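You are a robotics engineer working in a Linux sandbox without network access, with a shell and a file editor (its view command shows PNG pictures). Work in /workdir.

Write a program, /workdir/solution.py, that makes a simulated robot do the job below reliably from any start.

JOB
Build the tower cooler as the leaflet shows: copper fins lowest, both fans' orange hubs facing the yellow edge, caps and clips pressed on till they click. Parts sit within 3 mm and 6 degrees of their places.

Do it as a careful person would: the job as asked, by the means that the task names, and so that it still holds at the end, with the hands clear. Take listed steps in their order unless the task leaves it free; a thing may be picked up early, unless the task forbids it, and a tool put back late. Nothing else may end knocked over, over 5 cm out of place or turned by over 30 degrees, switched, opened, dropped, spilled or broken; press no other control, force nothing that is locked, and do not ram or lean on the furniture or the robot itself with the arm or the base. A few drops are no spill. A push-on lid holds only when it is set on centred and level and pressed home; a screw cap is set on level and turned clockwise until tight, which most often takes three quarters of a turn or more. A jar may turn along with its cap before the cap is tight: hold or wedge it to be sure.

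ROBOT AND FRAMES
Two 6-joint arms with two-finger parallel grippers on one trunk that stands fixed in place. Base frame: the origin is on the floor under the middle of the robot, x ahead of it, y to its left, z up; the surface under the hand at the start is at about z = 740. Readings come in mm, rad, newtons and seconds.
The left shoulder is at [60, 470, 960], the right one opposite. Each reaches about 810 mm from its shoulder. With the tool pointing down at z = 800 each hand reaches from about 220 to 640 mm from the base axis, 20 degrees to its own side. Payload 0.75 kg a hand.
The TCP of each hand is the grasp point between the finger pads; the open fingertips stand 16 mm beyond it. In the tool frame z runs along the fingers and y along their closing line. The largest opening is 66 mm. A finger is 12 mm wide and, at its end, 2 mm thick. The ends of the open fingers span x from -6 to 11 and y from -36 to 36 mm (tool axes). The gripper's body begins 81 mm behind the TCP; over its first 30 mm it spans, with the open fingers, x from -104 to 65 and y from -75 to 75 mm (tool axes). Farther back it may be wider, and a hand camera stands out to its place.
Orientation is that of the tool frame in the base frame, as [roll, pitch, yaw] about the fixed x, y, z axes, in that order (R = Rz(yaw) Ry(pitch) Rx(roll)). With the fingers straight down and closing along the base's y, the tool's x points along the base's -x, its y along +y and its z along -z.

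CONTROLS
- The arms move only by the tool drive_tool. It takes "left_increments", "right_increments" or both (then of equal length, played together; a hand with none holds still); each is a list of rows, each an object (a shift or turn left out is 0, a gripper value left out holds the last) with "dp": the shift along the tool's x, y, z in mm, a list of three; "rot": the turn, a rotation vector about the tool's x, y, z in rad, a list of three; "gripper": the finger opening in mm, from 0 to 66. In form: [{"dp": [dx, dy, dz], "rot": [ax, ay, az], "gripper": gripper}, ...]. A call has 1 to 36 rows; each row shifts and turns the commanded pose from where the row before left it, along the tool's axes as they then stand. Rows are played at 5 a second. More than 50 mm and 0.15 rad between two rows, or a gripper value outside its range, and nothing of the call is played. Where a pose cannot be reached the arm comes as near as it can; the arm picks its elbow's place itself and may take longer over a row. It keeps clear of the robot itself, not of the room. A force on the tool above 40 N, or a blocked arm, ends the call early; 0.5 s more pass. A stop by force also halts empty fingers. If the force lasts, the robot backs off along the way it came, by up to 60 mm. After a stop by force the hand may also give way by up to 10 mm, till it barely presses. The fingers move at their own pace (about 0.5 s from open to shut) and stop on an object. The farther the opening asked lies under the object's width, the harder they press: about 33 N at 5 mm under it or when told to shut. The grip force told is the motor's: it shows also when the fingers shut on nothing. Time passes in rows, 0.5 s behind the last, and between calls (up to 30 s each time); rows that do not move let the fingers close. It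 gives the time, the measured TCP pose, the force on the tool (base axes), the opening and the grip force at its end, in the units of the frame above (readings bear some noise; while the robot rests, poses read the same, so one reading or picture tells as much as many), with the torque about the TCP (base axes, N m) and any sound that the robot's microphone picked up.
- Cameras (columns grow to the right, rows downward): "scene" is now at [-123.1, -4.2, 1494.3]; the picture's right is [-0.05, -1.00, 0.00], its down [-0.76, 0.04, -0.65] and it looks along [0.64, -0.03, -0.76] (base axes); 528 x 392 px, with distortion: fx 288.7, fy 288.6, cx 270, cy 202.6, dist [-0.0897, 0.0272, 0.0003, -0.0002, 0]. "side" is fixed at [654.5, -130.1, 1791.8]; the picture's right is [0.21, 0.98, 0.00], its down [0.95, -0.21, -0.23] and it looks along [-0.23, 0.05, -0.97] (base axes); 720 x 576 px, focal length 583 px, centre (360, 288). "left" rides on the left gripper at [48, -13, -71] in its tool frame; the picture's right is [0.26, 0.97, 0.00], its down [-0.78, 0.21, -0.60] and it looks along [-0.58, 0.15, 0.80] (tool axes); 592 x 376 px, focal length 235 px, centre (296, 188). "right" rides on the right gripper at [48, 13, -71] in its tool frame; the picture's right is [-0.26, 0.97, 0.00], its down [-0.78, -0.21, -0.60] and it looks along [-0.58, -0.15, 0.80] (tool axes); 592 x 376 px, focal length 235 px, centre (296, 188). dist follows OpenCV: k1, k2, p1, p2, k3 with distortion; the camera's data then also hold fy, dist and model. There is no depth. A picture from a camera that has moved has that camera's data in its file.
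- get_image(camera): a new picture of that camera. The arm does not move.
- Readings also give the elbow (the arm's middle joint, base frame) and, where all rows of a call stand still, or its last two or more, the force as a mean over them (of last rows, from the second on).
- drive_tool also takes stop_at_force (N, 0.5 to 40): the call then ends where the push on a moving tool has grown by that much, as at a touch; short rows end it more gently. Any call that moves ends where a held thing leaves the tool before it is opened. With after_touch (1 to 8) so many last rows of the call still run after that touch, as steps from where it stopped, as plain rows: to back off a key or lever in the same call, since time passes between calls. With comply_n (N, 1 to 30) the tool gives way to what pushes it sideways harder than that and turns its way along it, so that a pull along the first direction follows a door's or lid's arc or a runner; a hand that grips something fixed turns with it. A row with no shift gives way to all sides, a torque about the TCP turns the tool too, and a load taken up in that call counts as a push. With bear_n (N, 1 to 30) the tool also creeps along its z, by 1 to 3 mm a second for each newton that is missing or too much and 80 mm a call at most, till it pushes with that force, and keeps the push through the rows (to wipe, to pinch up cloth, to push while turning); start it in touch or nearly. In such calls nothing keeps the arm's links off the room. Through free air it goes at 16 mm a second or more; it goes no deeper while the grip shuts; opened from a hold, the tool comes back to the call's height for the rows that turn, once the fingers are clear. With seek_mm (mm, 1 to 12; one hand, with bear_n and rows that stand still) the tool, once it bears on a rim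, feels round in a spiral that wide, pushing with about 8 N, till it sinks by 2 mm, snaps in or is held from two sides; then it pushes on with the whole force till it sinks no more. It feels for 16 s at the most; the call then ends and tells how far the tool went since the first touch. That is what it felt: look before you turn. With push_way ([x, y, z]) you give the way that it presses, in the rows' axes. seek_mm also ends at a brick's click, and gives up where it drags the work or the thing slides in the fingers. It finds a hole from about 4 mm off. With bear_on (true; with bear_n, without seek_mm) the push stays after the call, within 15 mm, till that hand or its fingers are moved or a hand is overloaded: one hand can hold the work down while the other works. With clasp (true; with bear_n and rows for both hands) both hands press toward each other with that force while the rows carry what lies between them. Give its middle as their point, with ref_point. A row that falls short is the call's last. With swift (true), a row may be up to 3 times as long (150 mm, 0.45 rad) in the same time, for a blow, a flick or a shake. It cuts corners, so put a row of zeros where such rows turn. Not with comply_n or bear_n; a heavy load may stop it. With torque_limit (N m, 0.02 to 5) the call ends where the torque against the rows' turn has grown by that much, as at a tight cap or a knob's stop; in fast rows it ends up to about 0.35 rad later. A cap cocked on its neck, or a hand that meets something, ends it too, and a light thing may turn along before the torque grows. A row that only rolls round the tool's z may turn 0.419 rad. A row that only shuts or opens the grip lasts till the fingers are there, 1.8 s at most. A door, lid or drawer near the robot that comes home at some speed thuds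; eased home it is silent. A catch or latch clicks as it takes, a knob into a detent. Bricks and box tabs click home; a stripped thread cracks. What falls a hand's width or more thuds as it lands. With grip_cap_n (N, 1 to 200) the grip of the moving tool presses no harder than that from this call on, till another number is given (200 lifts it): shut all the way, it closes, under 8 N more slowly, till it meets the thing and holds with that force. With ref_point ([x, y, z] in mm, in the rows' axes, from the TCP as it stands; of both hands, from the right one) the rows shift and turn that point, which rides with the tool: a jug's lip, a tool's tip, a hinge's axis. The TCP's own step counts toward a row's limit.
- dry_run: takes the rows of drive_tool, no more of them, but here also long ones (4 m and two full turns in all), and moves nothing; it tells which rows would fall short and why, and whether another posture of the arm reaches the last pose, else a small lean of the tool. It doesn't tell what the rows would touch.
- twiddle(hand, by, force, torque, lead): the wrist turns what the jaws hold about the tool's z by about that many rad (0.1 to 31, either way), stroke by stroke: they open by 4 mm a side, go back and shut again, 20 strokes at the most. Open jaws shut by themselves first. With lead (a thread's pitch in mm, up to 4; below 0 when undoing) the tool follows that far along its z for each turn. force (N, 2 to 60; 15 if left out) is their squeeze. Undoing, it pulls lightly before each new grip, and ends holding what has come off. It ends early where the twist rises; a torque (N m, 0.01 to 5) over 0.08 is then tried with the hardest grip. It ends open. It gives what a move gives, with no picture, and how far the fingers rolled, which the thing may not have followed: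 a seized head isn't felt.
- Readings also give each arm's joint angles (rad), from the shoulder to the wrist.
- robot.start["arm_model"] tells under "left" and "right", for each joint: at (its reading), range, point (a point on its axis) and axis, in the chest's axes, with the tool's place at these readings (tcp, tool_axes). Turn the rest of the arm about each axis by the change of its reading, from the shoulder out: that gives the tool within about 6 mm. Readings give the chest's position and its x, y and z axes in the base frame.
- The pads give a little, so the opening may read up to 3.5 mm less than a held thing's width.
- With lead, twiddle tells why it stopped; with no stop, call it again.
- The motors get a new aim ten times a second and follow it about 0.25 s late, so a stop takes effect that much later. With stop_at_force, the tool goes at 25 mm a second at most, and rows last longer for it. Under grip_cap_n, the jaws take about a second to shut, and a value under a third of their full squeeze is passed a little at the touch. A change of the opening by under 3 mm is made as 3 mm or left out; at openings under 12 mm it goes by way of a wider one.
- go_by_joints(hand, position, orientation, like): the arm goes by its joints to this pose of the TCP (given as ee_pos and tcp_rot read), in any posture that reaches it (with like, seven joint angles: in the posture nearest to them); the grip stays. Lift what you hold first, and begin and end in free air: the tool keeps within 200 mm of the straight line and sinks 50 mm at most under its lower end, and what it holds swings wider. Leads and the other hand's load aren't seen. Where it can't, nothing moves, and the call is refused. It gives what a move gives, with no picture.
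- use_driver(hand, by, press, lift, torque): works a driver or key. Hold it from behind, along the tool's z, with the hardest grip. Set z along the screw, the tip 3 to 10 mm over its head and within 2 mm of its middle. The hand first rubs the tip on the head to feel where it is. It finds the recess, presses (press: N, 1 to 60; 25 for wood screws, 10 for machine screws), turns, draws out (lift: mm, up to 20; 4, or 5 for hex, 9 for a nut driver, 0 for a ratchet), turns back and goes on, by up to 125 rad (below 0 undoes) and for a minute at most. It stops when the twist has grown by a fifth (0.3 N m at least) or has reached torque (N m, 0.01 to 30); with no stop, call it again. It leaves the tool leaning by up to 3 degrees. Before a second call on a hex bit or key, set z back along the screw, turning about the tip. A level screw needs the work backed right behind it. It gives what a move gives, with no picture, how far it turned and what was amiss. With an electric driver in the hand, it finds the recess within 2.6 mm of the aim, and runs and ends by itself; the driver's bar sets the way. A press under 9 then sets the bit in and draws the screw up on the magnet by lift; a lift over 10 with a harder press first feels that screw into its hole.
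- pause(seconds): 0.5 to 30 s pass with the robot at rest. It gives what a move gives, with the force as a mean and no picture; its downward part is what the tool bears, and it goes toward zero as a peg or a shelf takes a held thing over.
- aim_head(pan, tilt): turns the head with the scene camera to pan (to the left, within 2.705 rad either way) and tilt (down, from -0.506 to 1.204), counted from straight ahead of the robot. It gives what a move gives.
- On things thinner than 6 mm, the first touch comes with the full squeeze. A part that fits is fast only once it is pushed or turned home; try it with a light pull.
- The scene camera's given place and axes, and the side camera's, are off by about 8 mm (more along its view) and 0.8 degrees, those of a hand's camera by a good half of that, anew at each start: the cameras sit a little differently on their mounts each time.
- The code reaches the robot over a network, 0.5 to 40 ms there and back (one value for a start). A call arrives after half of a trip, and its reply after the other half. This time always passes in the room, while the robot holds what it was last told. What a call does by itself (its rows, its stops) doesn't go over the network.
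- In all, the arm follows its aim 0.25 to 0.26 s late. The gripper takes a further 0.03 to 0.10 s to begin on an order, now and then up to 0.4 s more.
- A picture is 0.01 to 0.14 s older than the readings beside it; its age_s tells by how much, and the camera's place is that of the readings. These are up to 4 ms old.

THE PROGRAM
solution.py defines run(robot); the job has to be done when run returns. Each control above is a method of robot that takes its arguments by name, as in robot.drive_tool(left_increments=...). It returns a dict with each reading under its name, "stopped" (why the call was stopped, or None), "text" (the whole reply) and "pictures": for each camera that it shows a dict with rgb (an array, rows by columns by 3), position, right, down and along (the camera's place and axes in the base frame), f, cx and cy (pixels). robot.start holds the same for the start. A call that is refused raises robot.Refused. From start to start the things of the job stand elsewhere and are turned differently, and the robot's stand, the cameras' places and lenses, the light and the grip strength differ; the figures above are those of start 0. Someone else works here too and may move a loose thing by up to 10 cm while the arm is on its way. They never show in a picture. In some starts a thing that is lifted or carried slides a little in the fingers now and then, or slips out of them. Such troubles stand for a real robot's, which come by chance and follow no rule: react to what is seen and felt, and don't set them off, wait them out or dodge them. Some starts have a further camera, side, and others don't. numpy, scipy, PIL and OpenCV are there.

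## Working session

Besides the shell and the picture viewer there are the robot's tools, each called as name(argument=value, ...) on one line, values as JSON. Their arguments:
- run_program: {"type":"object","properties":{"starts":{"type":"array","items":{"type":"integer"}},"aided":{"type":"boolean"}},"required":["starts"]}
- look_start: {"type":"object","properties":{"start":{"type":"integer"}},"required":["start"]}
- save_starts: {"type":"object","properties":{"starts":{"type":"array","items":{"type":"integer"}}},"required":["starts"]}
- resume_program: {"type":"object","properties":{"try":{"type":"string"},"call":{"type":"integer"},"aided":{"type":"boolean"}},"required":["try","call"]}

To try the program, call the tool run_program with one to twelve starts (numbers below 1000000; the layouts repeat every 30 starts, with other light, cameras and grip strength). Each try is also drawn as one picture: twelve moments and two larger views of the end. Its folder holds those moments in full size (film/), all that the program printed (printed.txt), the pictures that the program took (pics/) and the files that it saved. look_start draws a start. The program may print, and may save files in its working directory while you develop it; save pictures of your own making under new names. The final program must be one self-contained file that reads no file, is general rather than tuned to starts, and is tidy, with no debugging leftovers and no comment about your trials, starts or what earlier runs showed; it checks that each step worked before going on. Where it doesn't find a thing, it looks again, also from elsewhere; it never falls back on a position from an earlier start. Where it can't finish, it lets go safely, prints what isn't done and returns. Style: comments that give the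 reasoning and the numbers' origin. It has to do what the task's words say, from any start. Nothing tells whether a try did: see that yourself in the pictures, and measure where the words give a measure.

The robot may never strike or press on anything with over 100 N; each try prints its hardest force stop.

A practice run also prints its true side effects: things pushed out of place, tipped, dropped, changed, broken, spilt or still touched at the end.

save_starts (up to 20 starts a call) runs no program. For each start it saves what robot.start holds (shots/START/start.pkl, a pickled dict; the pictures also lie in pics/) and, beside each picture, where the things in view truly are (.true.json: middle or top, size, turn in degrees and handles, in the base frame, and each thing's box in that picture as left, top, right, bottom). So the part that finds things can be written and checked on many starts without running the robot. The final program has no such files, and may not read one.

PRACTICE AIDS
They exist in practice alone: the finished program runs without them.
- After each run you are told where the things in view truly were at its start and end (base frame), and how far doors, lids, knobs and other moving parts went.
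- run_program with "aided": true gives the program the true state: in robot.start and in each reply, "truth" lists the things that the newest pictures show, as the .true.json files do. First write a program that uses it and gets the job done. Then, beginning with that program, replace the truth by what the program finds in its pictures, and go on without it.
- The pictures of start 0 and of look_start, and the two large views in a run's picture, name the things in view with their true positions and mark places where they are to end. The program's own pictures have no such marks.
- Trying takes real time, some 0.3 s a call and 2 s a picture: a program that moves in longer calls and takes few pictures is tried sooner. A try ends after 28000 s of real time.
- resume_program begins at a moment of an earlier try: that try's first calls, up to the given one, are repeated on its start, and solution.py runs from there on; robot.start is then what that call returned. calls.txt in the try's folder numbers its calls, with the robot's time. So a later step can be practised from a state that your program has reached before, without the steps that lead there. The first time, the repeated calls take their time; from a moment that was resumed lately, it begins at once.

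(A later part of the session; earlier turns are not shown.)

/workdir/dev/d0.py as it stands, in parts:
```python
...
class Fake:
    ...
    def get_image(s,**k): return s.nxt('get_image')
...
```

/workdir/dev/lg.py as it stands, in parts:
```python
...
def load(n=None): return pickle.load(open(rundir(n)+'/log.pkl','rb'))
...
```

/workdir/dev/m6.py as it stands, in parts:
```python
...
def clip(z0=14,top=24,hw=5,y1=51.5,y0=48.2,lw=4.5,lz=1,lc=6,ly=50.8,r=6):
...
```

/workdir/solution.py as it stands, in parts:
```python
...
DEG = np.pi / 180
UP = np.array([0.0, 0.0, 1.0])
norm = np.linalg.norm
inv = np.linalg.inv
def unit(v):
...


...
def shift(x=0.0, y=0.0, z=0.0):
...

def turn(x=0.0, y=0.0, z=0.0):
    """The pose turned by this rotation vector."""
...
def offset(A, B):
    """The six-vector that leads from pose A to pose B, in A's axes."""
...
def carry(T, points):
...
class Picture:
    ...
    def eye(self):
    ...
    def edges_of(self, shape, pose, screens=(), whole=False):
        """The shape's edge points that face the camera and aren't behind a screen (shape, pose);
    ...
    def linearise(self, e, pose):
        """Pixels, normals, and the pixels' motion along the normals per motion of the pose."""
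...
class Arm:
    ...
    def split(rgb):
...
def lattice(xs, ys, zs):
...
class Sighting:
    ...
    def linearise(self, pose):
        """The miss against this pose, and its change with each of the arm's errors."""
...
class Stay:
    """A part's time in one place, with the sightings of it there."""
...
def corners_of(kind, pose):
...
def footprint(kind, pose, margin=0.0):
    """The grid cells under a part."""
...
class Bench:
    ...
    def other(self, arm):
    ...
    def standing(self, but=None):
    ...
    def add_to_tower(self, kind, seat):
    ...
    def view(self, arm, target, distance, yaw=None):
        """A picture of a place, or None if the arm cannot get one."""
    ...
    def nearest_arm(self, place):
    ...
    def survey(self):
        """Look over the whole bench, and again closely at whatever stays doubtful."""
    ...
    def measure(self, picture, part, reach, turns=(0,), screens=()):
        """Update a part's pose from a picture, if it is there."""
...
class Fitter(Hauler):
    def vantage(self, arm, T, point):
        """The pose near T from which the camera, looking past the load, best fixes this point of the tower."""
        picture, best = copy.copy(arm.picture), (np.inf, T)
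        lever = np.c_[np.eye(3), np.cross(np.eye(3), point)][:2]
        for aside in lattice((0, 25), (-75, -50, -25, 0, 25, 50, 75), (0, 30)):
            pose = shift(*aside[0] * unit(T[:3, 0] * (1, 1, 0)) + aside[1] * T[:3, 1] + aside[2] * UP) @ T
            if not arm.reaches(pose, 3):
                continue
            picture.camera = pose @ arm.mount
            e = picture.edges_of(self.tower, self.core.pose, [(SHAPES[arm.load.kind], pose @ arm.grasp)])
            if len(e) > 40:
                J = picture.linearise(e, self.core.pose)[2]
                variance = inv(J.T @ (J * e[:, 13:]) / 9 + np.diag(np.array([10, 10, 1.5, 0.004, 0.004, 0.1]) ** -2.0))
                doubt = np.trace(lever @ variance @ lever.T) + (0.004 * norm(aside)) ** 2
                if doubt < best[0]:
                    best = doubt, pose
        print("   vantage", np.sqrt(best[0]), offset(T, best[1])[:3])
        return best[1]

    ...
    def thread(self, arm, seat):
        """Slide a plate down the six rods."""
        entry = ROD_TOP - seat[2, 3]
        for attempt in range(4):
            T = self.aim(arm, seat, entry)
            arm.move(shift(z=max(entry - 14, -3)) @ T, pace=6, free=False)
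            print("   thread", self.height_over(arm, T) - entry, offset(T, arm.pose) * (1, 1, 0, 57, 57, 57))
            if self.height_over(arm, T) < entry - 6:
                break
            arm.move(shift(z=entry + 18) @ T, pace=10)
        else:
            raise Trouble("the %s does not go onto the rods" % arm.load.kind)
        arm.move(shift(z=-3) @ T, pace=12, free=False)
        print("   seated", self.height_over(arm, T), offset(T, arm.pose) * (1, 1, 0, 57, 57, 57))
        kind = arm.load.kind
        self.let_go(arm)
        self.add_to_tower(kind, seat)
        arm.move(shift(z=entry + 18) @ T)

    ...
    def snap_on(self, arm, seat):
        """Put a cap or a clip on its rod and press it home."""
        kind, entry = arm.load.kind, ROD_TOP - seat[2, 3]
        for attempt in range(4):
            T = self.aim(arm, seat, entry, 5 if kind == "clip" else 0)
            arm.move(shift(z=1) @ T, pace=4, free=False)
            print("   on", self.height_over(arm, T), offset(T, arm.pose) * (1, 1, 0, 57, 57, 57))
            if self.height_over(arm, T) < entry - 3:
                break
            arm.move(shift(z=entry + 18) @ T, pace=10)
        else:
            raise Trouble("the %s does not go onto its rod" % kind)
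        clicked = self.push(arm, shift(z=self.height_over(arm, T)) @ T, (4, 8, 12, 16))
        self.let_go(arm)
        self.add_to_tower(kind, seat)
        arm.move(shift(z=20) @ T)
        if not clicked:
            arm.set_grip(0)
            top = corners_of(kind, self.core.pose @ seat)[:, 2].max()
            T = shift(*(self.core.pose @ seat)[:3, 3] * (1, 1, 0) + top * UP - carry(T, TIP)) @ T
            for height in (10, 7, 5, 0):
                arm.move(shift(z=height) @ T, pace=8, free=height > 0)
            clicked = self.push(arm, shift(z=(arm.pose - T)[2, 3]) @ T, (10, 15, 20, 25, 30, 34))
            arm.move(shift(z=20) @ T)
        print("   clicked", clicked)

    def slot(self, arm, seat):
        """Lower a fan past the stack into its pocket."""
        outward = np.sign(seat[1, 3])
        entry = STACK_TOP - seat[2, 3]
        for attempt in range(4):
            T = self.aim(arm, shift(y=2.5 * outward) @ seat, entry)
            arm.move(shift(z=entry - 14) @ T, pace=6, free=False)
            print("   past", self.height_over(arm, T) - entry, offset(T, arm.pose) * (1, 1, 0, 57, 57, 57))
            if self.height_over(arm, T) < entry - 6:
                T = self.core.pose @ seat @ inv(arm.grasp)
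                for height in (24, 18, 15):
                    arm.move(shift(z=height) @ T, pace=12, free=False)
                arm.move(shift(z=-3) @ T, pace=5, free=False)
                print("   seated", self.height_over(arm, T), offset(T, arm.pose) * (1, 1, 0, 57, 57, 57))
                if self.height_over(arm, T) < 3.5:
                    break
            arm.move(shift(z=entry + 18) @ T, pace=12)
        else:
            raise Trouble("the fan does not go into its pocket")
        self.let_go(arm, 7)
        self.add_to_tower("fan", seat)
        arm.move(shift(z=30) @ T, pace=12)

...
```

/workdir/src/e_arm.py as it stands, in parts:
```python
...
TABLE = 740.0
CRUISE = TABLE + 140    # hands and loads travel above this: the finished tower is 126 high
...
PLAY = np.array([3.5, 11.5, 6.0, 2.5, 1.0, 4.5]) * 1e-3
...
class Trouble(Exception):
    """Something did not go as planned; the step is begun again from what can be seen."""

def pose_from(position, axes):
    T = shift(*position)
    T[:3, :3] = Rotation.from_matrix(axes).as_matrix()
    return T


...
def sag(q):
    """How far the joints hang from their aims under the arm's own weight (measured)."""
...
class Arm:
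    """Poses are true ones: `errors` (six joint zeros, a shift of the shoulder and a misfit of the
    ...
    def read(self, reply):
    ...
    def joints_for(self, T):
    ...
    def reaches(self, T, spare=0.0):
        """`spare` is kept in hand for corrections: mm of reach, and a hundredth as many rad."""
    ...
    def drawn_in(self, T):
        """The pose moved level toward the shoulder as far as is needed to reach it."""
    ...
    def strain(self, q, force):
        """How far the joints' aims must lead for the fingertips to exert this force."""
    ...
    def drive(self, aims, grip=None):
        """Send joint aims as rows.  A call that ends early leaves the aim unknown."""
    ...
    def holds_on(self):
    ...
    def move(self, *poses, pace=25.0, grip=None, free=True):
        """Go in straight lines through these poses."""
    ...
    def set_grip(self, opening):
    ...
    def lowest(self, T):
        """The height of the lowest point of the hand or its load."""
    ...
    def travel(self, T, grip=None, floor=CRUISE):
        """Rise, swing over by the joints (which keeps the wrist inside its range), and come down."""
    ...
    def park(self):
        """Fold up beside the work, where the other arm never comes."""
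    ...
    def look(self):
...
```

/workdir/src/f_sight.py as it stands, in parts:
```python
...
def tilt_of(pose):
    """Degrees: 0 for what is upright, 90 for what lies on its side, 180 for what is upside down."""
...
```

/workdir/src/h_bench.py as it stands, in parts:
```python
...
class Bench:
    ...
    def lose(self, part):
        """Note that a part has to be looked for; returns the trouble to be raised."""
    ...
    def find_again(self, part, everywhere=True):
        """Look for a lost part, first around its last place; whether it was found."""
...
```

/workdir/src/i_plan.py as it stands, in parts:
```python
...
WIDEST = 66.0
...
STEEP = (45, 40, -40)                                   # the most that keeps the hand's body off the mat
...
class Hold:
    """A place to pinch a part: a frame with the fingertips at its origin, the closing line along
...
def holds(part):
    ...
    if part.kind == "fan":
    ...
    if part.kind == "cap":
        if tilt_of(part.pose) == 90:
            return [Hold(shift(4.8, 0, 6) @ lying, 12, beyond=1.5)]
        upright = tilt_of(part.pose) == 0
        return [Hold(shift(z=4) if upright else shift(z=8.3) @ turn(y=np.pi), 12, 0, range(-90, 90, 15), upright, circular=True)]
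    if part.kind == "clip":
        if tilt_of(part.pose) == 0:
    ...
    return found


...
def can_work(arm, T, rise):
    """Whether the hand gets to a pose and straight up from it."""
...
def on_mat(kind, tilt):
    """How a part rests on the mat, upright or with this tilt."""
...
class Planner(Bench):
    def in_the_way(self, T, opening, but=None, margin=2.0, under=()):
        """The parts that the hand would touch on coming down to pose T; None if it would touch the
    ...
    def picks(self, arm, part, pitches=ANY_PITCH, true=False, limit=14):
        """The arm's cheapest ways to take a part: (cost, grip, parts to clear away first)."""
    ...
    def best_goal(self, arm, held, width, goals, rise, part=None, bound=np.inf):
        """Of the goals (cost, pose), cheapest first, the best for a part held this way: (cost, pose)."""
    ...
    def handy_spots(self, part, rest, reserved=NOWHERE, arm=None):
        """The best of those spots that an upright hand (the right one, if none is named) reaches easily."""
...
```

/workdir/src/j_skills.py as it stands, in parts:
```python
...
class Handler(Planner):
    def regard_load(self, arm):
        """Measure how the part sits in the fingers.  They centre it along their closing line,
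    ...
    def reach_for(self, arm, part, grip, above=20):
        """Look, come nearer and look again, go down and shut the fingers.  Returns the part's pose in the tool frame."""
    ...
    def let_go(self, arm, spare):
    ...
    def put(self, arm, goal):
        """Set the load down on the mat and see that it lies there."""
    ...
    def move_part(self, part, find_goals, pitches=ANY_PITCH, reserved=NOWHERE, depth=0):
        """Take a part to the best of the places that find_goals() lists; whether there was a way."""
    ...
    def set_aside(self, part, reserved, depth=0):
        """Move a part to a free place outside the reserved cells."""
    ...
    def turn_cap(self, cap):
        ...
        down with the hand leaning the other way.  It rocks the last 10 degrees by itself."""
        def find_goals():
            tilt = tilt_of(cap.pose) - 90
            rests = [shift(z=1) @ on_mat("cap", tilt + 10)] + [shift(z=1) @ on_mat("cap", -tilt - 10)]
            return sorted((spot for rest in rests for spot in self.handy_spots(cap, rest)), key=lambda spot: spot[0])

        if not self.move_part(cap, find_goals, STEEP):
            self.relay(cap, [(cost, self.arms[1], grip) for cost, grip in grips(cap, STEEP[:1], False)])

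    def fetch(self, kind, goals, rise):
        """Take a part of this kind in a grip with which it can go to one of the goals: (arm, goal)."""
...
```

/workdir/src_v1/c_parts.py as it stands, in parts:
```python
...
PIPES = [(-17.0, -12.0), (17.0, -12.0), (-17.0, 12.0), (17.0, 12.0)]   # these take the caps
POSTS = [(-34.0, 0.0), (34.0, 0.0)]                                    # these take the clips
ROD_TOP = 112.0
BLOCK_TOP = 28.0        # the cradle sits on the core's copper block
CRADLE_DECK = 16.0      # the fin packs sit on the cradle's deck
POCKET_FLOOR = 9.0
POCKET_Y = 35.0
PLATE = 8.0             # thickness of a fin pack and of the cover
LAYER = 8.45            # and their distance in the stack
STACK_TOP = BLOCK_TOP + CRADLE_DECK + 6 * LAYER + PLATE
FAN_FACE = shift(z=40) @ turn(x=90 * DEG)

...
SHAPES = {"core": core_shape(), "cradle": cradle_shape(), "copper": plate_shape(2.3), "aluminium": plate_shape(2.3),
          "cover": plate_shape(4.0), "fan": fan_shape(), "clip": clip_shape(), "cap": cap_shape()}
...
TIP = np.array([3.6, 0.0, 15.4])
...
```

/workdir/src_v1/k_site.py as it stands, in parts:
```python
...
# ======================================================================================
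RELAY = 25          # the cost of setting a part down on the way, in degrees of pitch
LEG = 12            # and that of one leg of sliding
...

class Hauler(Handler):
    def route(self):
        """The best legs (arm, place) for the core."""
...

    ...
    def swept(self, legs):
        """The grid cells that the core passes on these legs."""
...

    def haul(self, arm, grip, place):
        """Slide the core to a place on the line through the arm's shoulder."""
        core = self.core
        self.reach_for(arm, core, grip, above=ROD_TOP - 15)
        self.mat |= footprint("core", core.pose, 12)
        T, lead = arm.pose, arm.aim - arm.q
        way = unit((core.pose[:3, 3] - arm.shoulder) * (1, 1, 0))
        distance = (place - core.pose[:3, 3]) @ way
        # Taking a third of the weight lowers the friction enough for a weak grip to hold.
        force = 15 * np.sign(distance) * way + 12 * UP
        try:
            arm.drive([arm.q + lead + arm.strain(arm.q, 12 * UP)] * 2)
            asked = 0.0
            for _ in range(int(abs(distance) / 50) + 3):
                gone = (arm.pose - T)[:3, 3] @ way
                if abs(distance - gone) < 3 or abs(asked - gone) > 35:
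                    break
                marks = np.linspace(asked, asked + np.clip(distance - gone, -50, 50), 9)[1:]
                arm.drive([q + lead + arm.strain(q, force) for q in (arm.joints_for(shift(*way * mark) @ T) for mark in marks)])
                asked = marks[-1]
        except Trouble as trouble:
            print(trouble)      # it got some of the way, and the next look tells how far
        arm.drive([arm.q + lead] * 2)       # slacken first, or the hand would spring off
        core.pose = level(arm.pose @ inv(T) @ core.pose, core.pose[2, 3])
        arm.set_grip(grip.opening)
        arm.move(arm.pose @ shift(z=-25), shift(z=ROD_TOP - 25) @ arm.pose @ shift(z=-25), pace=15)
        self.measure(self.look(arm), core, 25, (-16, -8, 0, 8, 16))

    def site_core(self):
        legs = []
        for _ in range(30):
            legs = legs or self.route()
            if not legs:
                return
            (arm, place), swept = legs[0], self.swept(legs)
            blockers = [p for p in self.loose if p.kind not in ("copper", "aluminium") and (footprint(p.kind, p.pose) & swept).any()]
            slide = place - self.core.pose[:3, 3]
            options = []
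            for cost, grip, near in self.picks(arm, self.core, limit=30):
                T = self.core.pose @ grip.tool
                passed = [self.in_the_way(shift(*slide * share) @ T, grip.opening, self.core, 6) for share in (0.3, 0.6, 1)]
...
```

```bash
cd /workdir; python - <<'E'
def sub(f,a,b,n=1):
    s=open(f).read(); assert s.count(a)>=1,(f,a); open(f,'w').write(s.replace(a,b) if n==0 else s.replace(a,b,n))
sub('src/j_skills.py','''        def find_goals():
            tilt = tilt_of(cap.pose) - 90
            rests = [shift(z=1) @ on_mat("cap", tilt + 10)] + [shift(z=1) @ on_mat("cap", -tilt - 10)]
            return sorted((spot for rest in rests for spot in self.handy_spots(cap, rest)), key=lambda spot: spot[0])

        if not self.move_part(cap, find_goals, STEEP):
''','''        rest = shift(z=1) @ on_mat("cap", tilt_of(cap.pose) - 80)
        if not self.move_part(cap, lambda: self.handy_spots(cap, rest), STEEP):
''')
sub('src/i_plan.py','''        if tilt_of(part.pose) == 90:
            return [Hold(shift(4.8, 0, 6) @ lying, 12, beyond=1.5)]
        upright = tilt_of(part.pose) == 0
        return [Hold(shift(z=4) if upright else shift(z=8.3) @ turn(y=np.pi), 12, 0, range(-90, 90, 15), upright, circular=True)]
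''','''        return [{0: Hold(shift(z=4), 12, 0, range(-90, 90, 15), True, circular=True),
                 90: Hold(shift(4.8, 0, 6) @ lying, 12, beyond=1.5),
                 180: Hold(shift(z=8.3) @ turn(y=np.pi), 12, 0, range(0, 360, 20), circular=True)}[tilt_of(part.pose)]]
''')
s=open('src/k_site.py').read()
s=s[:s.index('    def haul(self')]+'''    def haul(self, arm, grip, place):
        """Slide the core to a place on the line through the arm's shoulder."""
        core = self.core
        self.reach_for(arm, core, grip, above=ROD_TOP - 15)
        self.mat |= footprint("core", core.pose, 12)
        T, lead = arm.pose, arm.aim - arm.q
        way = unit((core.pose[:3, 3] - arm.shoulder) * (1, 1, 0))
        distance = (place - core.pose[:3, 3]) @ way
        lift = easiest_lift(way, T)[0]
        force = 0.85 * FRICTION * (CORE_WEIGHT - lift) * np.sign(distance) * way + lift * UP
        try:
            arm.drive([arm.q + lead + arm.strain(arm.q, lift * UP)] * 2)
            asked = 0.0
            for _ in range(int(abs(distance) / 50) + 3):
                gone = (arm.pose - T)[:3, 3] @ way
                if abs(distance - gone) < 3 or abs(asked - gone) > 35 or arm.opening < 0.6 * grip.hold.width:
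                    break
                marks = np.linspace(asked, asked + np.clip(distance - gone, -50, 50), 9)[1:]
                arm.drive([q + lead + arm.strain(q, force) for q in (arm.joints_for(shift(*way * mark) @ T) for mark in marks)])
                asked = marks[-1]
        except Trouble as trouble:
            print(trouble)      # it got some of the way, and the next look tells how far
        arm.drive([arm.q + lead] * 2)       # slacken first, or the hand would spring off
        slid = (arm.pose - T)[:3, 3] * (1, 1, 0)
        print("   hauled", round(distance), slid.round(), "lift %.0f" % lift, "width", arm.opening)
        arm.set_grip(grip.opening)
        arm.move(arm.pose @ shift(z=-25), arm.drawn_in(shift(z=ROD_TOP - 25) @ arm.pose @ shift(z=-25)), pace=15)
        # If it slipped in the fingers, it has come only part of the way.
        core.pose, picture = shift(*slid) @ core.pose, self.look(arm)
        if not self.measure(picture, core, 15, (-12, -6, 0, 6, 12), least=0.65):
            core.pose = shift(*-slid / 2) @ core.pose
            if not self.measure(picture, core, 15 + norm(slid) / 2, range(-30, 31, 6), least=0.6):
                raise self.lose(core)

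    def site_core(self):
        """Clear the way and slide the core, leg by leg, until no further leg would pay."""
        legs = []
        for _ in range(40):
            legs = legs or self.route()
            if not legs:
                break
            (arm, place), swept = legs[0], self.swept(legs)
            blockers = [p for p in self.loose if p.kind not in ("copper", "aluminium") and (footprint(p.kind, p.pose) & swept).any()]
            slide = place - self.core.pose[:3, 3]
            options = []
            for cost, grip, near in self.picks(arm, self.core, limit=40):
                T = self.core.pose @ grip.tool
                passed = [self.in_the_way(shift(*slide * share) @ T, grip.opening, self.core, 6) for share in (0.3, 0.6, 1)]
                # A pull that misses the middle of the core turns it.
                askew = abs(np.cross(unit(slide), self.core.pose[:3, :3] @ grip.hold.frame[:3, 3])[2])
                if can_work(arm, shift(*slide) @ T, 25) and None not in passed:
                    near = set(near).union(*passed) - set(blockers)
                    options.append((cost + askew + 0.06 * easiest_lift(unit(slide), T)[1] ** 2 + 80 * len(near), grip, list(near)))
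            if not options:
                print("no grip on the core")
                break
            _, grip, near = min(options, key=lambda option: option[0])
            if blockers + near:
                self.set_aside((blockers + near)[0], swept)
            else:
                self.haul(arm, grip, place)
                legs = legs[1:] if norm((self.core.pose[:3, 3] - place)[:2]) < 12 else []
        self.sited = True
'''
s=s.replace('''class Hauler(Handler):''','''def easiest_lift(way, T):
    """Whatever part of a pull runs along the pads hangs on their friction, and so does a lift; but
    a lift lessens the pull.  Returns the best lift and the friction that is needed then."""
    drag = FRICTION ** 2 * (1 - (way @ T[:3, 1]) ** 2)
    return max(8.0, CORE_WEIGHT * drag / (1 + drag)), CORE_WEIGHT * np.sqrt(drag / (1 + drag))


class Hauler(Handler):''').replace('''RELAY = 25 ''','''CORE_WEIGHT, FRICTION = 30.0, 0.85      # N, and on the mat; both from pulls with and without a lift
RELAY = 25 ''')
open('src/k_site.py','w').write(s)
E
cat > src/l_fitting.py <<'E'


# ======================================================================================
# Fitting a part to the tower.  The rods' pointed tips catch a hole from 1.5 mm off, and the
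# pockets' sloping rims a fan from 2 mm off.  The arm gives by about 1 mm for each newton,
# so aiming some millimetres past a rim is a gentle way to feel whether the load got by it.
# ======================================================================================
NUDGES = [(0, 0), (0, 0), (1.3, 0), (-1.3, 0), (0, 1.3), (0, -1.3)]     # a fresh look first, then a little aside


class Fitter(Hauler):
    def vantage(self, arm, T, point):
        """The pose near T from which the camera, looking past the load, best fixes this point of the tower."""
        picture, best = copy.copy(arm.picture), (np.inf, T)
        lever = np.c_[np.eye(3), np.cross(np.eye(3), point)][:2]
        for aside in lattice((0, 25), (-75, -50, -25, 0, 25, 50, 75), (0, 30)):
            pose = shift(*aside[0] * unit(T[:3, 0] * (1, 1, 0)) + aside[1] * T[:3, 1] + aside[2] * UP) @ T
            if not arm.reaches(pose, 3):
                continue
            picture.camera = pose @ arm.mount
            e = picture.edges_of(self.tower, self.core.pose, [(SHAPES[arm.load.kind], pose @ arm.grasp)])
            if len(e) > 40:
                J = picture.linearise(e, self.core.pose)[2]
                variance = inv(J.T @ (J * e[:, 13:]) / 9 + np.diag(np.array([10, 10, 1.5, 0.004, 0.004, 0.1]) ** -2.0))
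                doubt = np.trace(lever @ variance @ lever.T) + (0.004 * norm(aside)) ** 2
                if doubt < best[0]:
                    best = doubt, pose
        print("   vantage %.2f" % np.sqrt(best[0]), offset(T, best[1])[:3])
        return best[1]

    def seated(self, arm, seat):
        """The hand's pose with its load on this seat."""
        return self.core.pose @ seat @ inv(arm.grasp)

    def height_over(self, arm, T):
        return (arm.pose @ arm.grasp - T @ arm.grasp)[2, 3]

    def take_aim(self, arm, seat, entry):
        """Look at the load and the tower from over the place where they first meet, `entry` above the seat."""
        self.other(arm).park()
        arm.travel(self.vantage(arm, shift(z=entry + 18) @ self.seated(arm, seat), seat[:3, 3] + entry * UP))
        picture = self.regard_load(arm)
        if not self.measure(picture, self.core, 10, (-4, 0, 4), [(SHAPES[arm.load.kind], arm.pose @ arm.grasp)], least=0.45):
            raise self.lose(self.core)

    def hover(self, arm, T, entry):
        """Come down to just over `entry`.  Ever smaller steps keep the joints' friction on one side,
        so that each step can correct the last."""
        for height in (16, 11, 8, 6, 4.5, 3, 2):
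            arm.move(shift(z=entry + height) @ T, pace=15)
            miss = (arm.pose @ arm.grasp - T @ arm.grasp)[:3, 3]
            if height <= 6 and norm(miss[:2]) < 0.5:
                break
        print("   hover h", height, "miss", miss - entry * UP)

    def sinks(self, arm, T, height, slack):
        """Lower the load to this height over pose T; whether it gets within `slack` of it."""
        arm.move(shift(z=height) @ T, pace=5 if self.height_over(arm, T) - height < 25 else 10, free=False)
        print("   sinks to %.1f: %.1f" % (height, self.height_over(arm, T)), (offset(T, arm.pose) * (1, 1, 0, 57, 57, 57))[[0, 1, 3, 4, 5]], arm.clicked)
        return self.height_over(arm, T) < height + slack

    def thread(self, arm, seat):
        """Slide a plate down the six rods."""
        entry = ROD_TOP - seat[2, 3]
        for nudge in NUDGES:
            self.take_aim(arm, seat, entry)
            T = self.seated(arm, seat @ shift(*nudge))
            self.hover(arm, T, entry)
            if self.sinks(arm, T, entry - 9, 4.5) and (self.sinks(arm, T, -3, 6.5) or self.sinks(arm, T, -10, 13.5)):
                return
            arm.move(shift(z=entry + 18) @ T, pace=10)
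        raise Trouble("the %s does not go onto the rods" % arm.load.kind)

    def slot(self, arm, seat):
        """Lower a fan past the stack into its pocket.  The stack guides it from the inner side, so
        it is the outer rim that it tends to land on."""
        outward, entry = np.sign(seat[1, 3]), STACK_TOP - seat[2, 3]
        for _ in range(3):
            self.take_aim(arm, seat, entry)
            T = self.seated(arm, shift(y=3 * outward) @ seat)
            self.hover(arm, T, entry)
            if self.sinks(arm, T, entry - 10, 5):
                arm.move(shift(z=POCKET_DEPTH + 25) @ T, pace=12, free=False)
                for along, inward in ((0, 0.7), (0, 2.2), (0, -0.8), (2.5, 1), (-2.5, 1)):
                    T = self.seated(arm, shift(along, -inward * outward) @ seat)
                    for height in (12, 6, 3):
                        arm.move(shift(z=POCKET_DEPTH + height) @ T, pace=12, free=False)
                    if self.sinks(arm, T, POCKET_DEPTH - 8, 4.5) and self.sinks(arm, T, -3, 6.5):
                        return
            arm.move(shift(z=entry + 18) @ T, pace=12)
        raise Trouble("the fan does not go into its pocket")

    def push(self, arm, T, forces):
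        """Push down from the present height over pose T with each force in turn, until there is a click."""
        T = shift(z=(arm.pose - T)[2, 3]) @ T
        q = arm.joints_for(T)
        for force in forces:
            if arm.clicked:
                break
            lead = arm.strain(q, -force * UP)
            arm.drive([q - sag(q) + lead + np.clip(lead / 0.01, -1, 1) * PLAY] * 2)
            print("   push", force, (arm.pose - T)[:3, 3], arm.reply[arm.side + "_force"], arm.opening, arm.clicked)
            if abs(arm.reply[arm.side + "_force"][2]) > 33:     # the robot stops itself at 40 N
                break
        arm.drive([arm.q - sag(arm.q)] * 2)

    def snap_on(self, arm, seat):
        """Put a cap or a clip on its rod, and push as hard as the pads' friction allows."""
        entry = ROD_TOP - seat[2, 3]
        first = entry + 5 * (arm.load.kind == "clip")       # its legs meet the fans before that
        arm.clicked = False
        for nudge in NUDGES:
            self.take_aim(arm, seat, first)
            T = self.seated(arm, seat) @ shift(*nudge)
            self.hover(arm, T, first)
            if self.sinks(arm, T, entry - 6, 4) or arm.clicked:
                self.push(arm, T, (4, 8, 11, 14))
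                if arm.clicked or self.height_over(arm, T) < 4:
                    return
            arm.move(shift(z=first + 18) @ T, pace=10)
        raise Trouble("the %s does not go onto its rod" % arm.load.kind)

    def press_home(self, arm, kind, seat):
        """Press on the top with the shut fingertips until it clicks."""
        pose, T = self.core.pose @ seat, self.seated(arm, seat)
        T = shift(*np.r_[pose[:2, 3], corners_of(kind, pose)[:, 2].max()] - carry(T, TIP)) @ T
        for _ in range(2):
            arm.move(shift(z=22) @ T, grip=0)
            self.hover(arm, T, 3)
            arm.move(shift(z=-1) @ T, pace=4, free=False)
            self.push(arm, T, (10, 15, 20, 25, 29, 33))
            if arm.clicked:
                break
        arm.move(shift(z=22) @ T)

    def over_seat(self, arm, kind, seat):
        """Look for a part on its seat or above it; its pose, or None."""
        shape, entry, pose = SHAPES[kind], ROD_TOP - seat[2, 3], self.core.pose @ seat
        arm.travel(arm.drawn_in(shift(z=entry + 20) @ self.seated(arm, seat)), floor=TABLE + ROD_TOP + 18)
        picture = self.look(arm)
        self.measure(picture, self.core, 6, (0,), [(shape, pose)])
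        fits = [picture.fit(shape, shift(z=rise) @ self.core.pose @ seat, (1.5, 1.5, 2.5, 0.03, 0.03, 0.02), screens=[(self.tower, self.core.pose)])
                for rise in np.arange(0, entry + 4, 5)]
        fit = max(fits, key=lambda fit: fit.share + 0.1 * (fit is fits[0]))
        print("   over_seat", kind, round(fit.share, 2), round(fit.seen), fits.index(fit), offset(self.core.pose @ seat, fit.pose) * (1, 1, 1, 57, 57, 57))
        return fit.pose if fit.share > 0.55 else None
E
cat > src/m_job.py <<'E'


# ======================================================================================
# The job.  These are the leaflet's steps, each with its seat on the core.
# ======================================================================================
STEPS = ([("cradle", shift(z=BLOCK_TOP))]
         + [(kind, shift(z=BLOCK_TOP + CRADLE_DECK + LAYER * k)) for k, kind in enumerate(["copper"] * 2 + ["aluminium"] * 4 + ["cover"])]
         + [("cap", shift(x, y, SOCKET_SEAT)) for x, y in PIPES]
         + [("fan", shift(0, y, BLOCK_TOP + POCKET_FLOOR)) for y in (-POCKET_Y, POCKET_Y)]
         + [("clip", shift(x, y, SOCKET_SEAT)) for x, y in POSTS])


class Builder(Fitter):
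    def fit_part(self, kind, seat):
        """Fetch a part, put it on, and check it.  Only then does it count as part of the tower."""
        turns = {"fan": (0,), "cap": range(0, 360, 15)}.get(kind, (0, 180))     # those that make no difference
        arm, goal = self.fetch(kind, [(0, self.core.pose @ seat @ turn(z=a * DEG)) for a in turns], ROD_TOP - seat[2, 3] + 22)
        part, seat, felt = arm.load, inv(self.core.pose) @ goal, True
        try:
            {"cap": self.snap_on, "clip": self.snap_on, "fan": self.slot}.get(kind, self.thread)(arm, seat)
        except Trouble:
            if arm.holds_on() or norm((arm.pose @ arm.grasp - self.core.pose @ seat)[:2, 3]) > 40:
                raise
            felt = False        # it slipped out over the tower, and may have fallen into place
        part.pose = self.core.pose @ seat
        self.lost.append(part)
        self.let_go(arm, 8)
        pose = self.over_seat(arm, kind, seat)
        if pose is None:
            if self.find_again(part, everywhere=not felt):
                return self.lost.remove(part)
            if not felt:
                raise Failure("a %s has been dropped and cannot be found" % kind)
        elif norm((pose - self.core.pose @ seat)[:3, 3]) > (7 if felt else 4.5):
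            part.pose, part.flat = pose, False
            self.loose.append(part)
            return self.lost.remove(part)
        self.lost.remove(part)
        self.add_to_tower(kind, seat)
        if kind in ("cap", "clip") and not arm.clicked:
            self.press_home(arm, kind, seat)
            if not arm.clicked:
                print("A %s is on its rod but was not heard to click." % kind)

    def withdraw(self):
        """After trouble: note what has slipped away, and draw empty hands back."""
        for arm in self.arms:
            part, arm.load = arm.load, None
            if part is not None:
                arm.set_grip(0)
                if arm.holds_on():
                    arm.load = part
                    continue
                part.pose = arm.pose @ arm.grasp
                self.lost.append(part)
            elif arm.grip == 0 and arm.opening > 1:
                arm.set_grip(min(WIDEST, arm.opening + 10))
            beside_other = norm((arm.pose - self.other(arm).pose)[:3, 3]) < 150
            if beside_other or arm.lowest(arm.pose) < CRUISE - 10:
                arm.move(arm.drawn_in(arm.pose @ shift(z=-60 if beside_other else -25)), pace=15)

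    def unload(self):
        """Set down what is still in hand, as nearly upright as the grip allows."""
        for arm in self.arms:
            for tilt in (0, 10, 90, 100, 180):
                if arm.load is not None:
                    spots = self.handy_spots(arm.load, on_mat(arm.load.kind, tilt), arm=arm)
                    _, goal = self.best_goal(arm, arm.grasp, arm.hold.width, spots, 25)
                    if goal is not None:
                        self.put(arm, goal)
            if arm.load is not None:
                raise Failure("there is no room to set the %s down" % arm.load.kind)

    def recover(self):
        """Get back to a state in which the hands are empty and all parts' places are known."""
        self.withdraw()
        for part in sorted(self.lost, key=lambda part: part is not self.core):
            if part is not self.core:
                self.unload()
            if not self.find_again(part):
                raise Failure("a %s cannot be found" % part.kind)
            self.lost.remove(part)
            self.sited &= part is not self.core
        self.unload()

    def build(self):
        self.survey()
        for number, (kind, seat) in enumerate(STEPS):
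            self.do_step(number, kind, seat)

    def do_step(self, number, kind, seat):
        for attempt in range(12):
            try:
                if attempt or self.lost:
                    self.recover()
                if not self.sited:
                    self.site_core()
                if len(self.built) == number:
                    self.fit_part(kind, seat)
                if len(self.built) > number:
                    return
            except Trouble as trouble:
                print("Once more, as %s." % trouble)
        raise Failure("the %s could not be put on" % kind)

    def stand_back(self):
        self.withdraw()
        self.unload()
        for arm in self.arms:
            arm.park()
E
cat > src/z_run.py <<'E'


def run(robot):
    builder = Builder(robot)
    for action in (builder.build, builder.stand_back):
        try:
            action()
        except (Failure, Trouble, robot.Refused) as failure:
            print("Stopped, as %s." % failure)
    left = [kind for kind, _ in STEPS[len(builder.built):]]
    print("Not put on: %s." % ", ".join(left) if left else "The cooler is built.")
E
python - <<'E'
def sub(f,a,b,n=1):
    s=open(f).read(); assert s.count(a)>=1,(f,a); open(f,'w').write(s.replace(a,b) if n==0 else s.replace(a,b,n))
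sub('src/e_arm.py','''def pose_from(''','''class Failure(Exception):
    """The job cannot be finished."""


def pose_from(''')
sub('src/c_parts.py','''POCKET_Y = 35.0
''','''POCKET_DEPTH = 13.0
POCKET_Y = 35.0
''')
sub('src/c_parts.py','''FAN_FACE =''','''SOCKET_SEAT = ROD_TOP - 8       # a rod goes 8 mm deep into a cap or a clip
FAN_FACE =''')
E
cat > exp/logger.py <<'E'

# ---------------- dev logger
import pickle, time, traceback
np.set_printoptions(precision=2, suppress=True, linewidth=200)
import builtins
_dbg = open('debug.txt', 'w'); _R = []
def print(*a):
    builtins.print('%4d' % (_R[0].n if _R else 0), *a, file=_dbg, flush=True)
    if not str(a[0]).startswith(('  ', 'route')): builtins.print(_R[0].n if _R else 0, str(' '.join(map(str, a)))[-400:] if 'Traceback' in str(a[0]) else ' '.join(map(str, a))[:90])
class Logged:
    def __init__(s, r): s.r = r; s.start = r.start; s.Refused = r.Refused; s.log = []; s.truth = r.start.get('truth'); s.n = 0; _R.append(s)
    def __getattr__(s, name):
        f = getattr(s.r, name)
        def call(**kw):
            out = f(**kw); s.n += 1
            e = dict(name=name, kw=kw, out={k: v for k, v in out.items() if k != 'pictures'}, n=s.n)
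            if out.get('truth'): s.truth = out['truth']
            for l in out['text'].split('\n'):
                if l.startswith('heard'): print('   ' + l)
            e['out']['pictures'] = {c: {**p, 'rgb': cv2.imencode('.png', np.asarray(p['rgb']))[1].tobytes()} for c, p in (out.get('pictures') or {}).items() if name == 'get_image'}
            s.log.append(e); return out
        return call
    def save(s): pickle.dump(s.log, open('log.pkl', 'wb'))
NAME={'cooler core':'core','fan cradle':'cradle','copper fin pack':'copper','aluminium fin pack':'aluminium','top cover':'cover','cooler fan':'fan','pipe cap':'cap','fan clip':'clip'}
def save_state(b, n):
    pickle.dump(dict(arms=[{k: getattr(a, k) for k in ('side','shoulder','errors','q','aim','grip','opening','told_mount','mount')} for a in b.arms], sited=b.sited,
                     parts=[(p.kind, p.pose) for p in b.standing()], extra=[(p.height, p.flat) for p in b.standing()], lost=[(p.kind, p.pose) for p in b.lost], mat=b.mat, built=b.built), open('state_%d.pkl' % n, 'wb'))
def load_state(r, run, start, n):
    import glob
    d = pickle.load(open(glob.glob('/workdir/runs/%03d_start%d/state_%d.pkl' % (run, start, n))[0], 'rb'))
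    real = Arm.__init__
    def fake(s, robot, side):
        s.grip = 0; s.__dict__.update(next(a for a in d['arms'] if a['side'] == side)); s.robot = robot; s.load = s.grasp = s.hold = s.picture = None; s.clicked = False
    Arm.__init__ = fake; b = Builder(r); Arm.__init__ = real
    parts = [Stay(k, T) for k, T in d['parts']]; b.core = next(p for p in parts if p.kind == 'core'); b.loose = [p for p in parts if p.kind != 'core']; b.mat = d['mat']
    for p, (h, f) in zip(parts, d.get('extra', ())): p.height, p.flat = h, f
    b.sited = d.get('sited', True); b.lost = [Stay(k, T) for k, T in d.get('lost', ())]
    for k, T in d['built']: b.add_to_tower(k, T)
    if r is not None: r.n = n
    return b
def tru(r, kind): return [(t['centre'], t['yaw'], t['tilt'], t['foot_top_z']) for t in r.truth if NAME.get(t['name']) == kind]
def job(r, b, upto=16, survey=True):
    t = time.process_time()
    try:
        if survey: b.survey(); print('  survey', len(b.loose), [p.kind for p in b.lost])
        for k, (kind, seat) in list(enumerate(STEPS))[len(b.built):upto]:
            print('  STEP', k, kind); save_state(b, r.n); b.do_step(k, kind, seat)
    except Failure as e: print('FAIL', e)
    except Exception: print(traceback.format_exc())
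    save_state(b, r.n)
    try:
        b.withdraw(); b.unload(); a = b.nearest_arm(b.core.pose[:3, 3])
        for yaw in (0.9, -0.9): b.view(a, b.core.pose[:3, 3] + 70 * UP, 170, yaw)
        b.stand_back(); r.get_image(camera='scene')
    except Exception: print(traceback.format_exc())
    print('built %d cpu %.0f' % (len(b.built), time.process_time() - t)); r.save()
E
cat > exp/full.py <<'E'
def run(robot):
    r = Logged(robot); job(r, Builder(r))
E
./mk.sh exp/full.py; python -m pyflakes solution.py 2>/dev/null | head
```

```text
(no output)
```

run_program(starts=[16,18,29,5], aided=true)

```text
start 16: the program ran to its end; ended at 80 s after 47 calls; force stops 0; side effects: none; picture: runs/022_start16/film.png
truly, at the start (base frame, mm): cooler core middle [365.0, -26.0, 796.0], turned 139.0 degrees; fan cradle middle [328.0, -188.0, 751.0], turned 11.0 degrees; copper fin pack middle [464.0, 168.0, 759.0], turned -81.0 degrees; copper fin pack middle [520.0, 287.0, 759.0], turned -81.0 degrees; aluminium fin pack middle [372.0, 263.0, 759.0], turned -81.0 degrees; aluminium fin pack middle [538.0, 180.0, 759.0], turned -81.0 degrees; aluminium fin pack middle [390.0, 156.0, 759.0], turned -81.0 degrees; aluminium fin pack middle [446.0, 275.0, 759.0], turned -81.0 degrees; top cover middle [454.0, -160.0, 744.0], turned -178.0 degrees; cooler fan middle [552.0, -277.0, 780.0], turned -43.0 degrees; cooler fan middle [537.0, 56.0, 780.0], turned -23.0 degrees; pipe cap middle [608.0, -162.0, 746.0], turned -162.0 degrees; pipe cap middle [535.0, -387.0, 746.0], turned 173.0 degrees; pipe cap middle [559.0, -192.0, 746.0], turned -54.0 degrees; pipe cap middle [319.0, -342.0, 754.0], turned 65.0 degrees; fan clip middle [395.0, -340.0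, 754.0], turned -79.0 degrees
truly, at the end (base frame, mm): cooler core middle [365.0, -26.0, 796.0], turned 139.0 degrees; fan cradle middle [328.0, -188.0, 751.0], turned 11.0 degrees; copper fin pack middle [464.0, 168.0, 759.0], turned -81.0 degrees; copper fin pack middle [520.0, 287.0, 759.0], turned -81.0 degrees; aluminium fin pack middle [372.0, 263.0, 759.0], turned -81.0 degrees; aluminium fin pack middle [538.0, 180.0, 759.0], turned -81.0 degrees; aluminium fin pack middle [390.0, 156.0, 759.0], turned -81.0 degrees; aluminium fin pack middle [446.0, 275.0, 759.0], turned -81.0 degrees; top cover middle [454.0, -160.0, 744.0], turned -178.0 degrees; cooler fan middle [552.0, -277.0, 780.0], turned -43.0 degrees; cooler fan middle [537.0, 56.0, 780.0], turned -23.0 degrees; pipe cap middle [608.0, -162.0, 746.0], turned -162.0 degrees; pipe cap middle [535.0, -387.0, 746.0], turned 173.0 degrees; pipe cap middle [559.0, -192.0, 746.0], turned -54.0 degrees; pipe cap middle [319.0, -342.0, 754.0], turned 65.0 degrees; fan clip middle [395.0, -340.0, 754.0], turned -79.0 degrees
40               ~~~~~~~~~^^^^^^^^^^^^^^^^^^^^^^^^^^^^^^^^^^^^^^^^^^^^^^^^^
  File "solution.py", line 1749, in site_cost
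    left, right = map(pitches, arms)
    ^^^^^^^^^^^
  File "solution.py", line 1747, in pitches
    return np.where(needed > STEEPEST - 4, 150, needed * (1, 1, 2, 2))      # plates, fans, caps, clips
                             ^^^^^^^^
NameError: name 'STEEPEST' is not defined

47 built 0 cpu 9

start 18: the program ran to its end; ended at 73 s after 46 calls; force stops 0; side effects: none; picture: runs/022_start18/film.png
truly, at the start (base frame, mm): cooler core middle [380.0, 10.0, 796.0], turned 2.0 degrees; fan cradle middle [357.0, -134.0, 751.0], turned 97.0 degrees; copper fin pack middle [502.0, 204.0, 759.0], turned -104.0 degrees; copper fin pack middle [601.0, 291.0, 759.0], turned -104.0 degrees; aluminium fin pack middle [455.0, 327.0, 759.0], turned -104.0 degrees; aluminium fin pack middle [575.0, 186.0, 759.0], turned -104.0 degrees; aluminium fin pack middle [429.0, 222.0, 759.0], turned -104.0 degrees; aluminium fin pack middle [528.0, 309.0, 759.0], turned -104.0 degrees; top cover middle [678.0, -308.0, 744.0], turned 131.0 degrees; cooler fan middle [642.0, -133.0, 780.0], turned -156.0 degrees; cooler fan middle [568.0, -10.0, 780.0], turned -160.0 degrees; pipe cap middle [667.0, -275.0, 754.0], turned 30.0 degrees; pipe cap middle [576.0, -134.0, 746.0], turned -103.0 degrees; pipe cap middle [482.0, -120.0, 746.0], turned -153.0 degrees; pipe cap middle [618.0, 38.0, 746.0], turned -175.0 degrees; fan clip middle [464.0, -379.0, 750.0], turned -59.0 degrees
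truly, at the end (base frame, mm): cooler core middle [380.0, 10.0, 796.0], turned 2.0 degrees; fan cradle middle [357.0, -134.0, 751.0], turned 97.0 degrees; copper fin pack middle [502.0, 204.0, 759.0], turned -104.0 degrees; copper fin pack middle [601.0, 291.0, 759.0], turned -104.0 degrees; aluminium fin pack middle [455.0, 327.0, 759.0], turned -104.0 degrees; aluminium fin pack middle [575.0, 186.0, 759.0], turned -104.0 degrees; aluminium fin pack middle [429.0, 222.0, 759.0], turned -104.0 degrees; aluminium fin pack middle [528.0, 309.0, 759.0], turned -104.0 degrees; top cover middle [678.0, -308.0, 744.0], turned 131.0 degrees; cooler fan middle [642.0, -133.0, 780.0], turned -156.0 degrees; cooler fan middle [568.0, -10.0, 780.0], turned -160.0 degrees; pipe cap middle [667.0, -275.0, 754.0], turned 30.0 degrees; pipe cap middle [576.0, -134.0, 746.0], turned -103.0 degrees; pipe cap middle [482.0, -120.0, 746.0], turned -153.0 degrees; pipe cap middle [618.0, 38.0, 746.0], turned -175.0 degrees; fan clip middle [464.0, -379.0, 750.0], turned -59.0 degrees
40               ~~~~~~~~~^^^^^^^^^^^^^^^^^^^^^^^^^^^^^^^^^^^^^^^^^^^^^^^^^
  File "solution.py", line 1749, in site_cost
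    left, right = map(pitches, arms)
    ^^^^^^^^^^^
  File "solution.py", line 1747, in pitches
    return np.where(needed > STEEPEST - 4, 150, needed * (1, 1, 2, 2))      # plates, fans, caps, clips
                             ^^^^^^^^
NameError: name 'STEEPEST' is not defined

46 built 0 cpu 9

start 29: the program ran to its end; ended at 91 s after 55 calls; force stops 0; side effects: none; picture: runs/022_start29/film.png
truly, at the start (base frame, mm): cooler core middle [416.0, -22.0, 796.0], turned -104.0 degrees; fan cradle middle [428.0, -186.0, 751.0], turned -180.0 degrees; copper fin pack middle [410.0, 150.0, 759.0], turned -83.0 degrees; copper fin pack middle [472.0, 266.0, 759.0], turned -83.0 degrees; aluminium fin pack middle [323.0, 248.0, 759.0], turned -83.0 degrees; aluminium fin pack middle [485.0, 159.0, 759.0], turned -83.0 degrees; aluminium fin pack middle [336.0, 141.0, 759.0], turned -83.0 degrees; aluminium fin pack middle [397.0, 257.0, 759.0], turned -83.0 degrees; top cover middle [560.0, -26.0, 744.0], turned 7.0 degrees; cooler fan middle [523.0, -271.0, 780.0], turned 73.0 degrees; cooler fan middle [527.0, -378.0, 780.0], turned 75.0 degrees; pipe cap middle [444.0, -435.0, 746.0], turned 101.0 degrees; pipe cap middle [535.0, -9.0, 754.0], turned 178.0 degrees; pipe cap middle [533.0, -171.0, 746.0], turned 172.0 degrees; pipe cap middle [545.0, -36.0, 754.0], turned -113.0 degrees; fan clip middle [281.0, -353.0, 746.0], turned -28.0 degrees
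truly, at the end (base frame, mm): cooler core middle [416.0, -22.0, 796.0], turned -104.0 degrees; fan cradle middle [428.0, -186.0, 751.0], turned -180.0 degrees; copper fin pack middle [410.0, 150.0, 759.0], turned -83.0 degrees; copper fin pack middle [472.0, 266.0, 759.0], turned -83.0 degrees; aluminium fin pack middle [323.0, 248.0, 759.0], turned -83.0 degrees; aluminium fin pack middle [485.0, 159.0, 759.0], turned -83.0 degrees; aluminium fin pack middle [336.0, 141.0, 759.0], turned -83.0 degrees; aluminium fin pack middle [397.0, 257.0, 759.0], turned -83.0 degrees; top cover middle [560.0, -26.0, 744.0], turned 7.0 degrees; cooler fan middle [523.0, -271.0, 780.0], turned 73.0 degrees; cooler fan middle [527.0, -378.0, 780.0], turned 75.0 degrees; pipe cap middle [444.0, -435.0, 746.0], turned 101.0 degrees; pipe cap middle [535.0, -9.0, 754.0], turned 178.0 degrees; pipe cap middle [533.0, -171.0, 746.0], turned 172.0 degrees; pipe cap middle [545.0, -36.0, 754.0], turned -113.0 degrees; fan clip middle [281.0, -353.0, 746.0], turned -28.0 degrees
49               ~~~~~~~~~^^^^^^^^^^^^^^^^^^^^^^^^^^^^^^^^^^^^^^^^^^^^^^^^^
  File "solution.py", line 1749, in site_cost
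    left, right = map(pitches, arms)
    ^^^^^^^^^^^
  File "solution.py", line 1747, in pitches
    return np.where(needed > STEEPEST - 4, 150, needed * (1, 1, 2, 2))      # plates, fans, caps, clips
                             ^^^^^^^^
NameError: name 'STEEPEST' is not defined

55 built 0 cpu 10

start 5: the program ran to its end; ended at 88 s after 52 calls; force stops 0; side effects: none; picture: runs/022_start5/film.png
truly, at the start (base frame, mm): cooler core middle [383.0, 85.0, 796.0], turned -90.0 degrees; fan cradle middle [318.0, -66.0, 751.0], turned -96.0 degrees; copper fin pack middle [508.0, 258.0, 759.0], turned -84.0 degrees; copper fin pack middle [572.0, 373.0, 759.0], turned -84.0 degrees; aluminium fin pack middle [422.0, 358.0, 759.0], turned -84.0 degrees; aluminium fin pack middle [582.0, 266.0, 759.0], turned -84.0 degrees; aluminium fin pack middle [433.0, 250.0, 759.0], turned -84.0 degrees; aluminium fin pack middle [497.0, 365.0, 759.0], turned -84.0 degrees; top cover middle [272.0, -222.0, 744.0], turned -114.0 degrees; cooler fan middle [522.0, -267.0, 780.0], turned -87.0 degrees; cooler fan middle [536.0, -180.0, 780.0], turned 165.0 degrees; pipe cap middle [603.0, -40.0, 746.0], turned -95.0 degrees; pipe cap middle [438.0, -17.0, 746.0], turned -9.0 degrees; pipe cap middle [561.0, 52.0, 746.0], turned 78.0 degrees; pipe cap middle [437.0, -49.0, 746.0], turned -7.0 degrees; fan clip middle [298.0, -185.0, 752.0], turned 68.0 degrees
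truly, at the end (base frame, mm): cooler core middle [383.0, 85.0, 796.0], turned -90.0 degrees; fan cradle middle [318.0, -66.0, 751.0], turned -96.0 degrees; copper fin pack middle [508.0, 258.0, 759.0], turned -84.0 degrees; copper fin pack middle [572.0, 373.0, 759.0], turned -84.0 degrees; aluminium fin pack middle [422.0, 358.0, 759.0], turned -84.0 degrees; aluminium fin pack middle [582.0, 266.0, 759.0], turned -84.0 degrees; aluminium fin pack middle [433.0, 250.0, 759.0], turned -84.0 degrees; aluminium fin pack middle [497.0, 365.0, 759.0], turned -84.0 degrees; top cover middle [272.0, -222.0, 744.0], turned -114.0 degrees; cooler fan middle [522.0, -267.0, 780.0], turned -87.0 degrees; cooler fan middle [536.0, -180.0, 780.0], turned 165.0 degrees; pipe cap middle [603.0, -40.0, 746.0], turned -95.0 degrees; pipe cap middle [438.0, -17.0, 746.0], turned -9.0 degrees; pipe cap middle [561.0, 52.0, 746.0], turned 78.0 degrees; pipe cap middle [437.0, -49.0, 746.0], turned -7.0 degrees; fan clip middle [298.0, -185.0, 752.0], turned 68.0 degrees
45               ~~~~~~~~~^^^^^^^^^^^^^^^^^^^^^^^^^^^^^^^^^^^^^^^^^^^^^^^^^
  File "solution.py", line 1749, in site_cost
    left, right = map(pitches, arms)
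    ^^^^^^^^^^^
  File "solution.py", line 1747, in pitches
    return np.where(needed > STEEPEST - 4, 150, needed * (1, 1, 2, 2))      # plates, fans, caps, clips
                             ^^^^^^^^
NameError: name 'STEEPEST' is not defined

52 built 0 cpu 10
```

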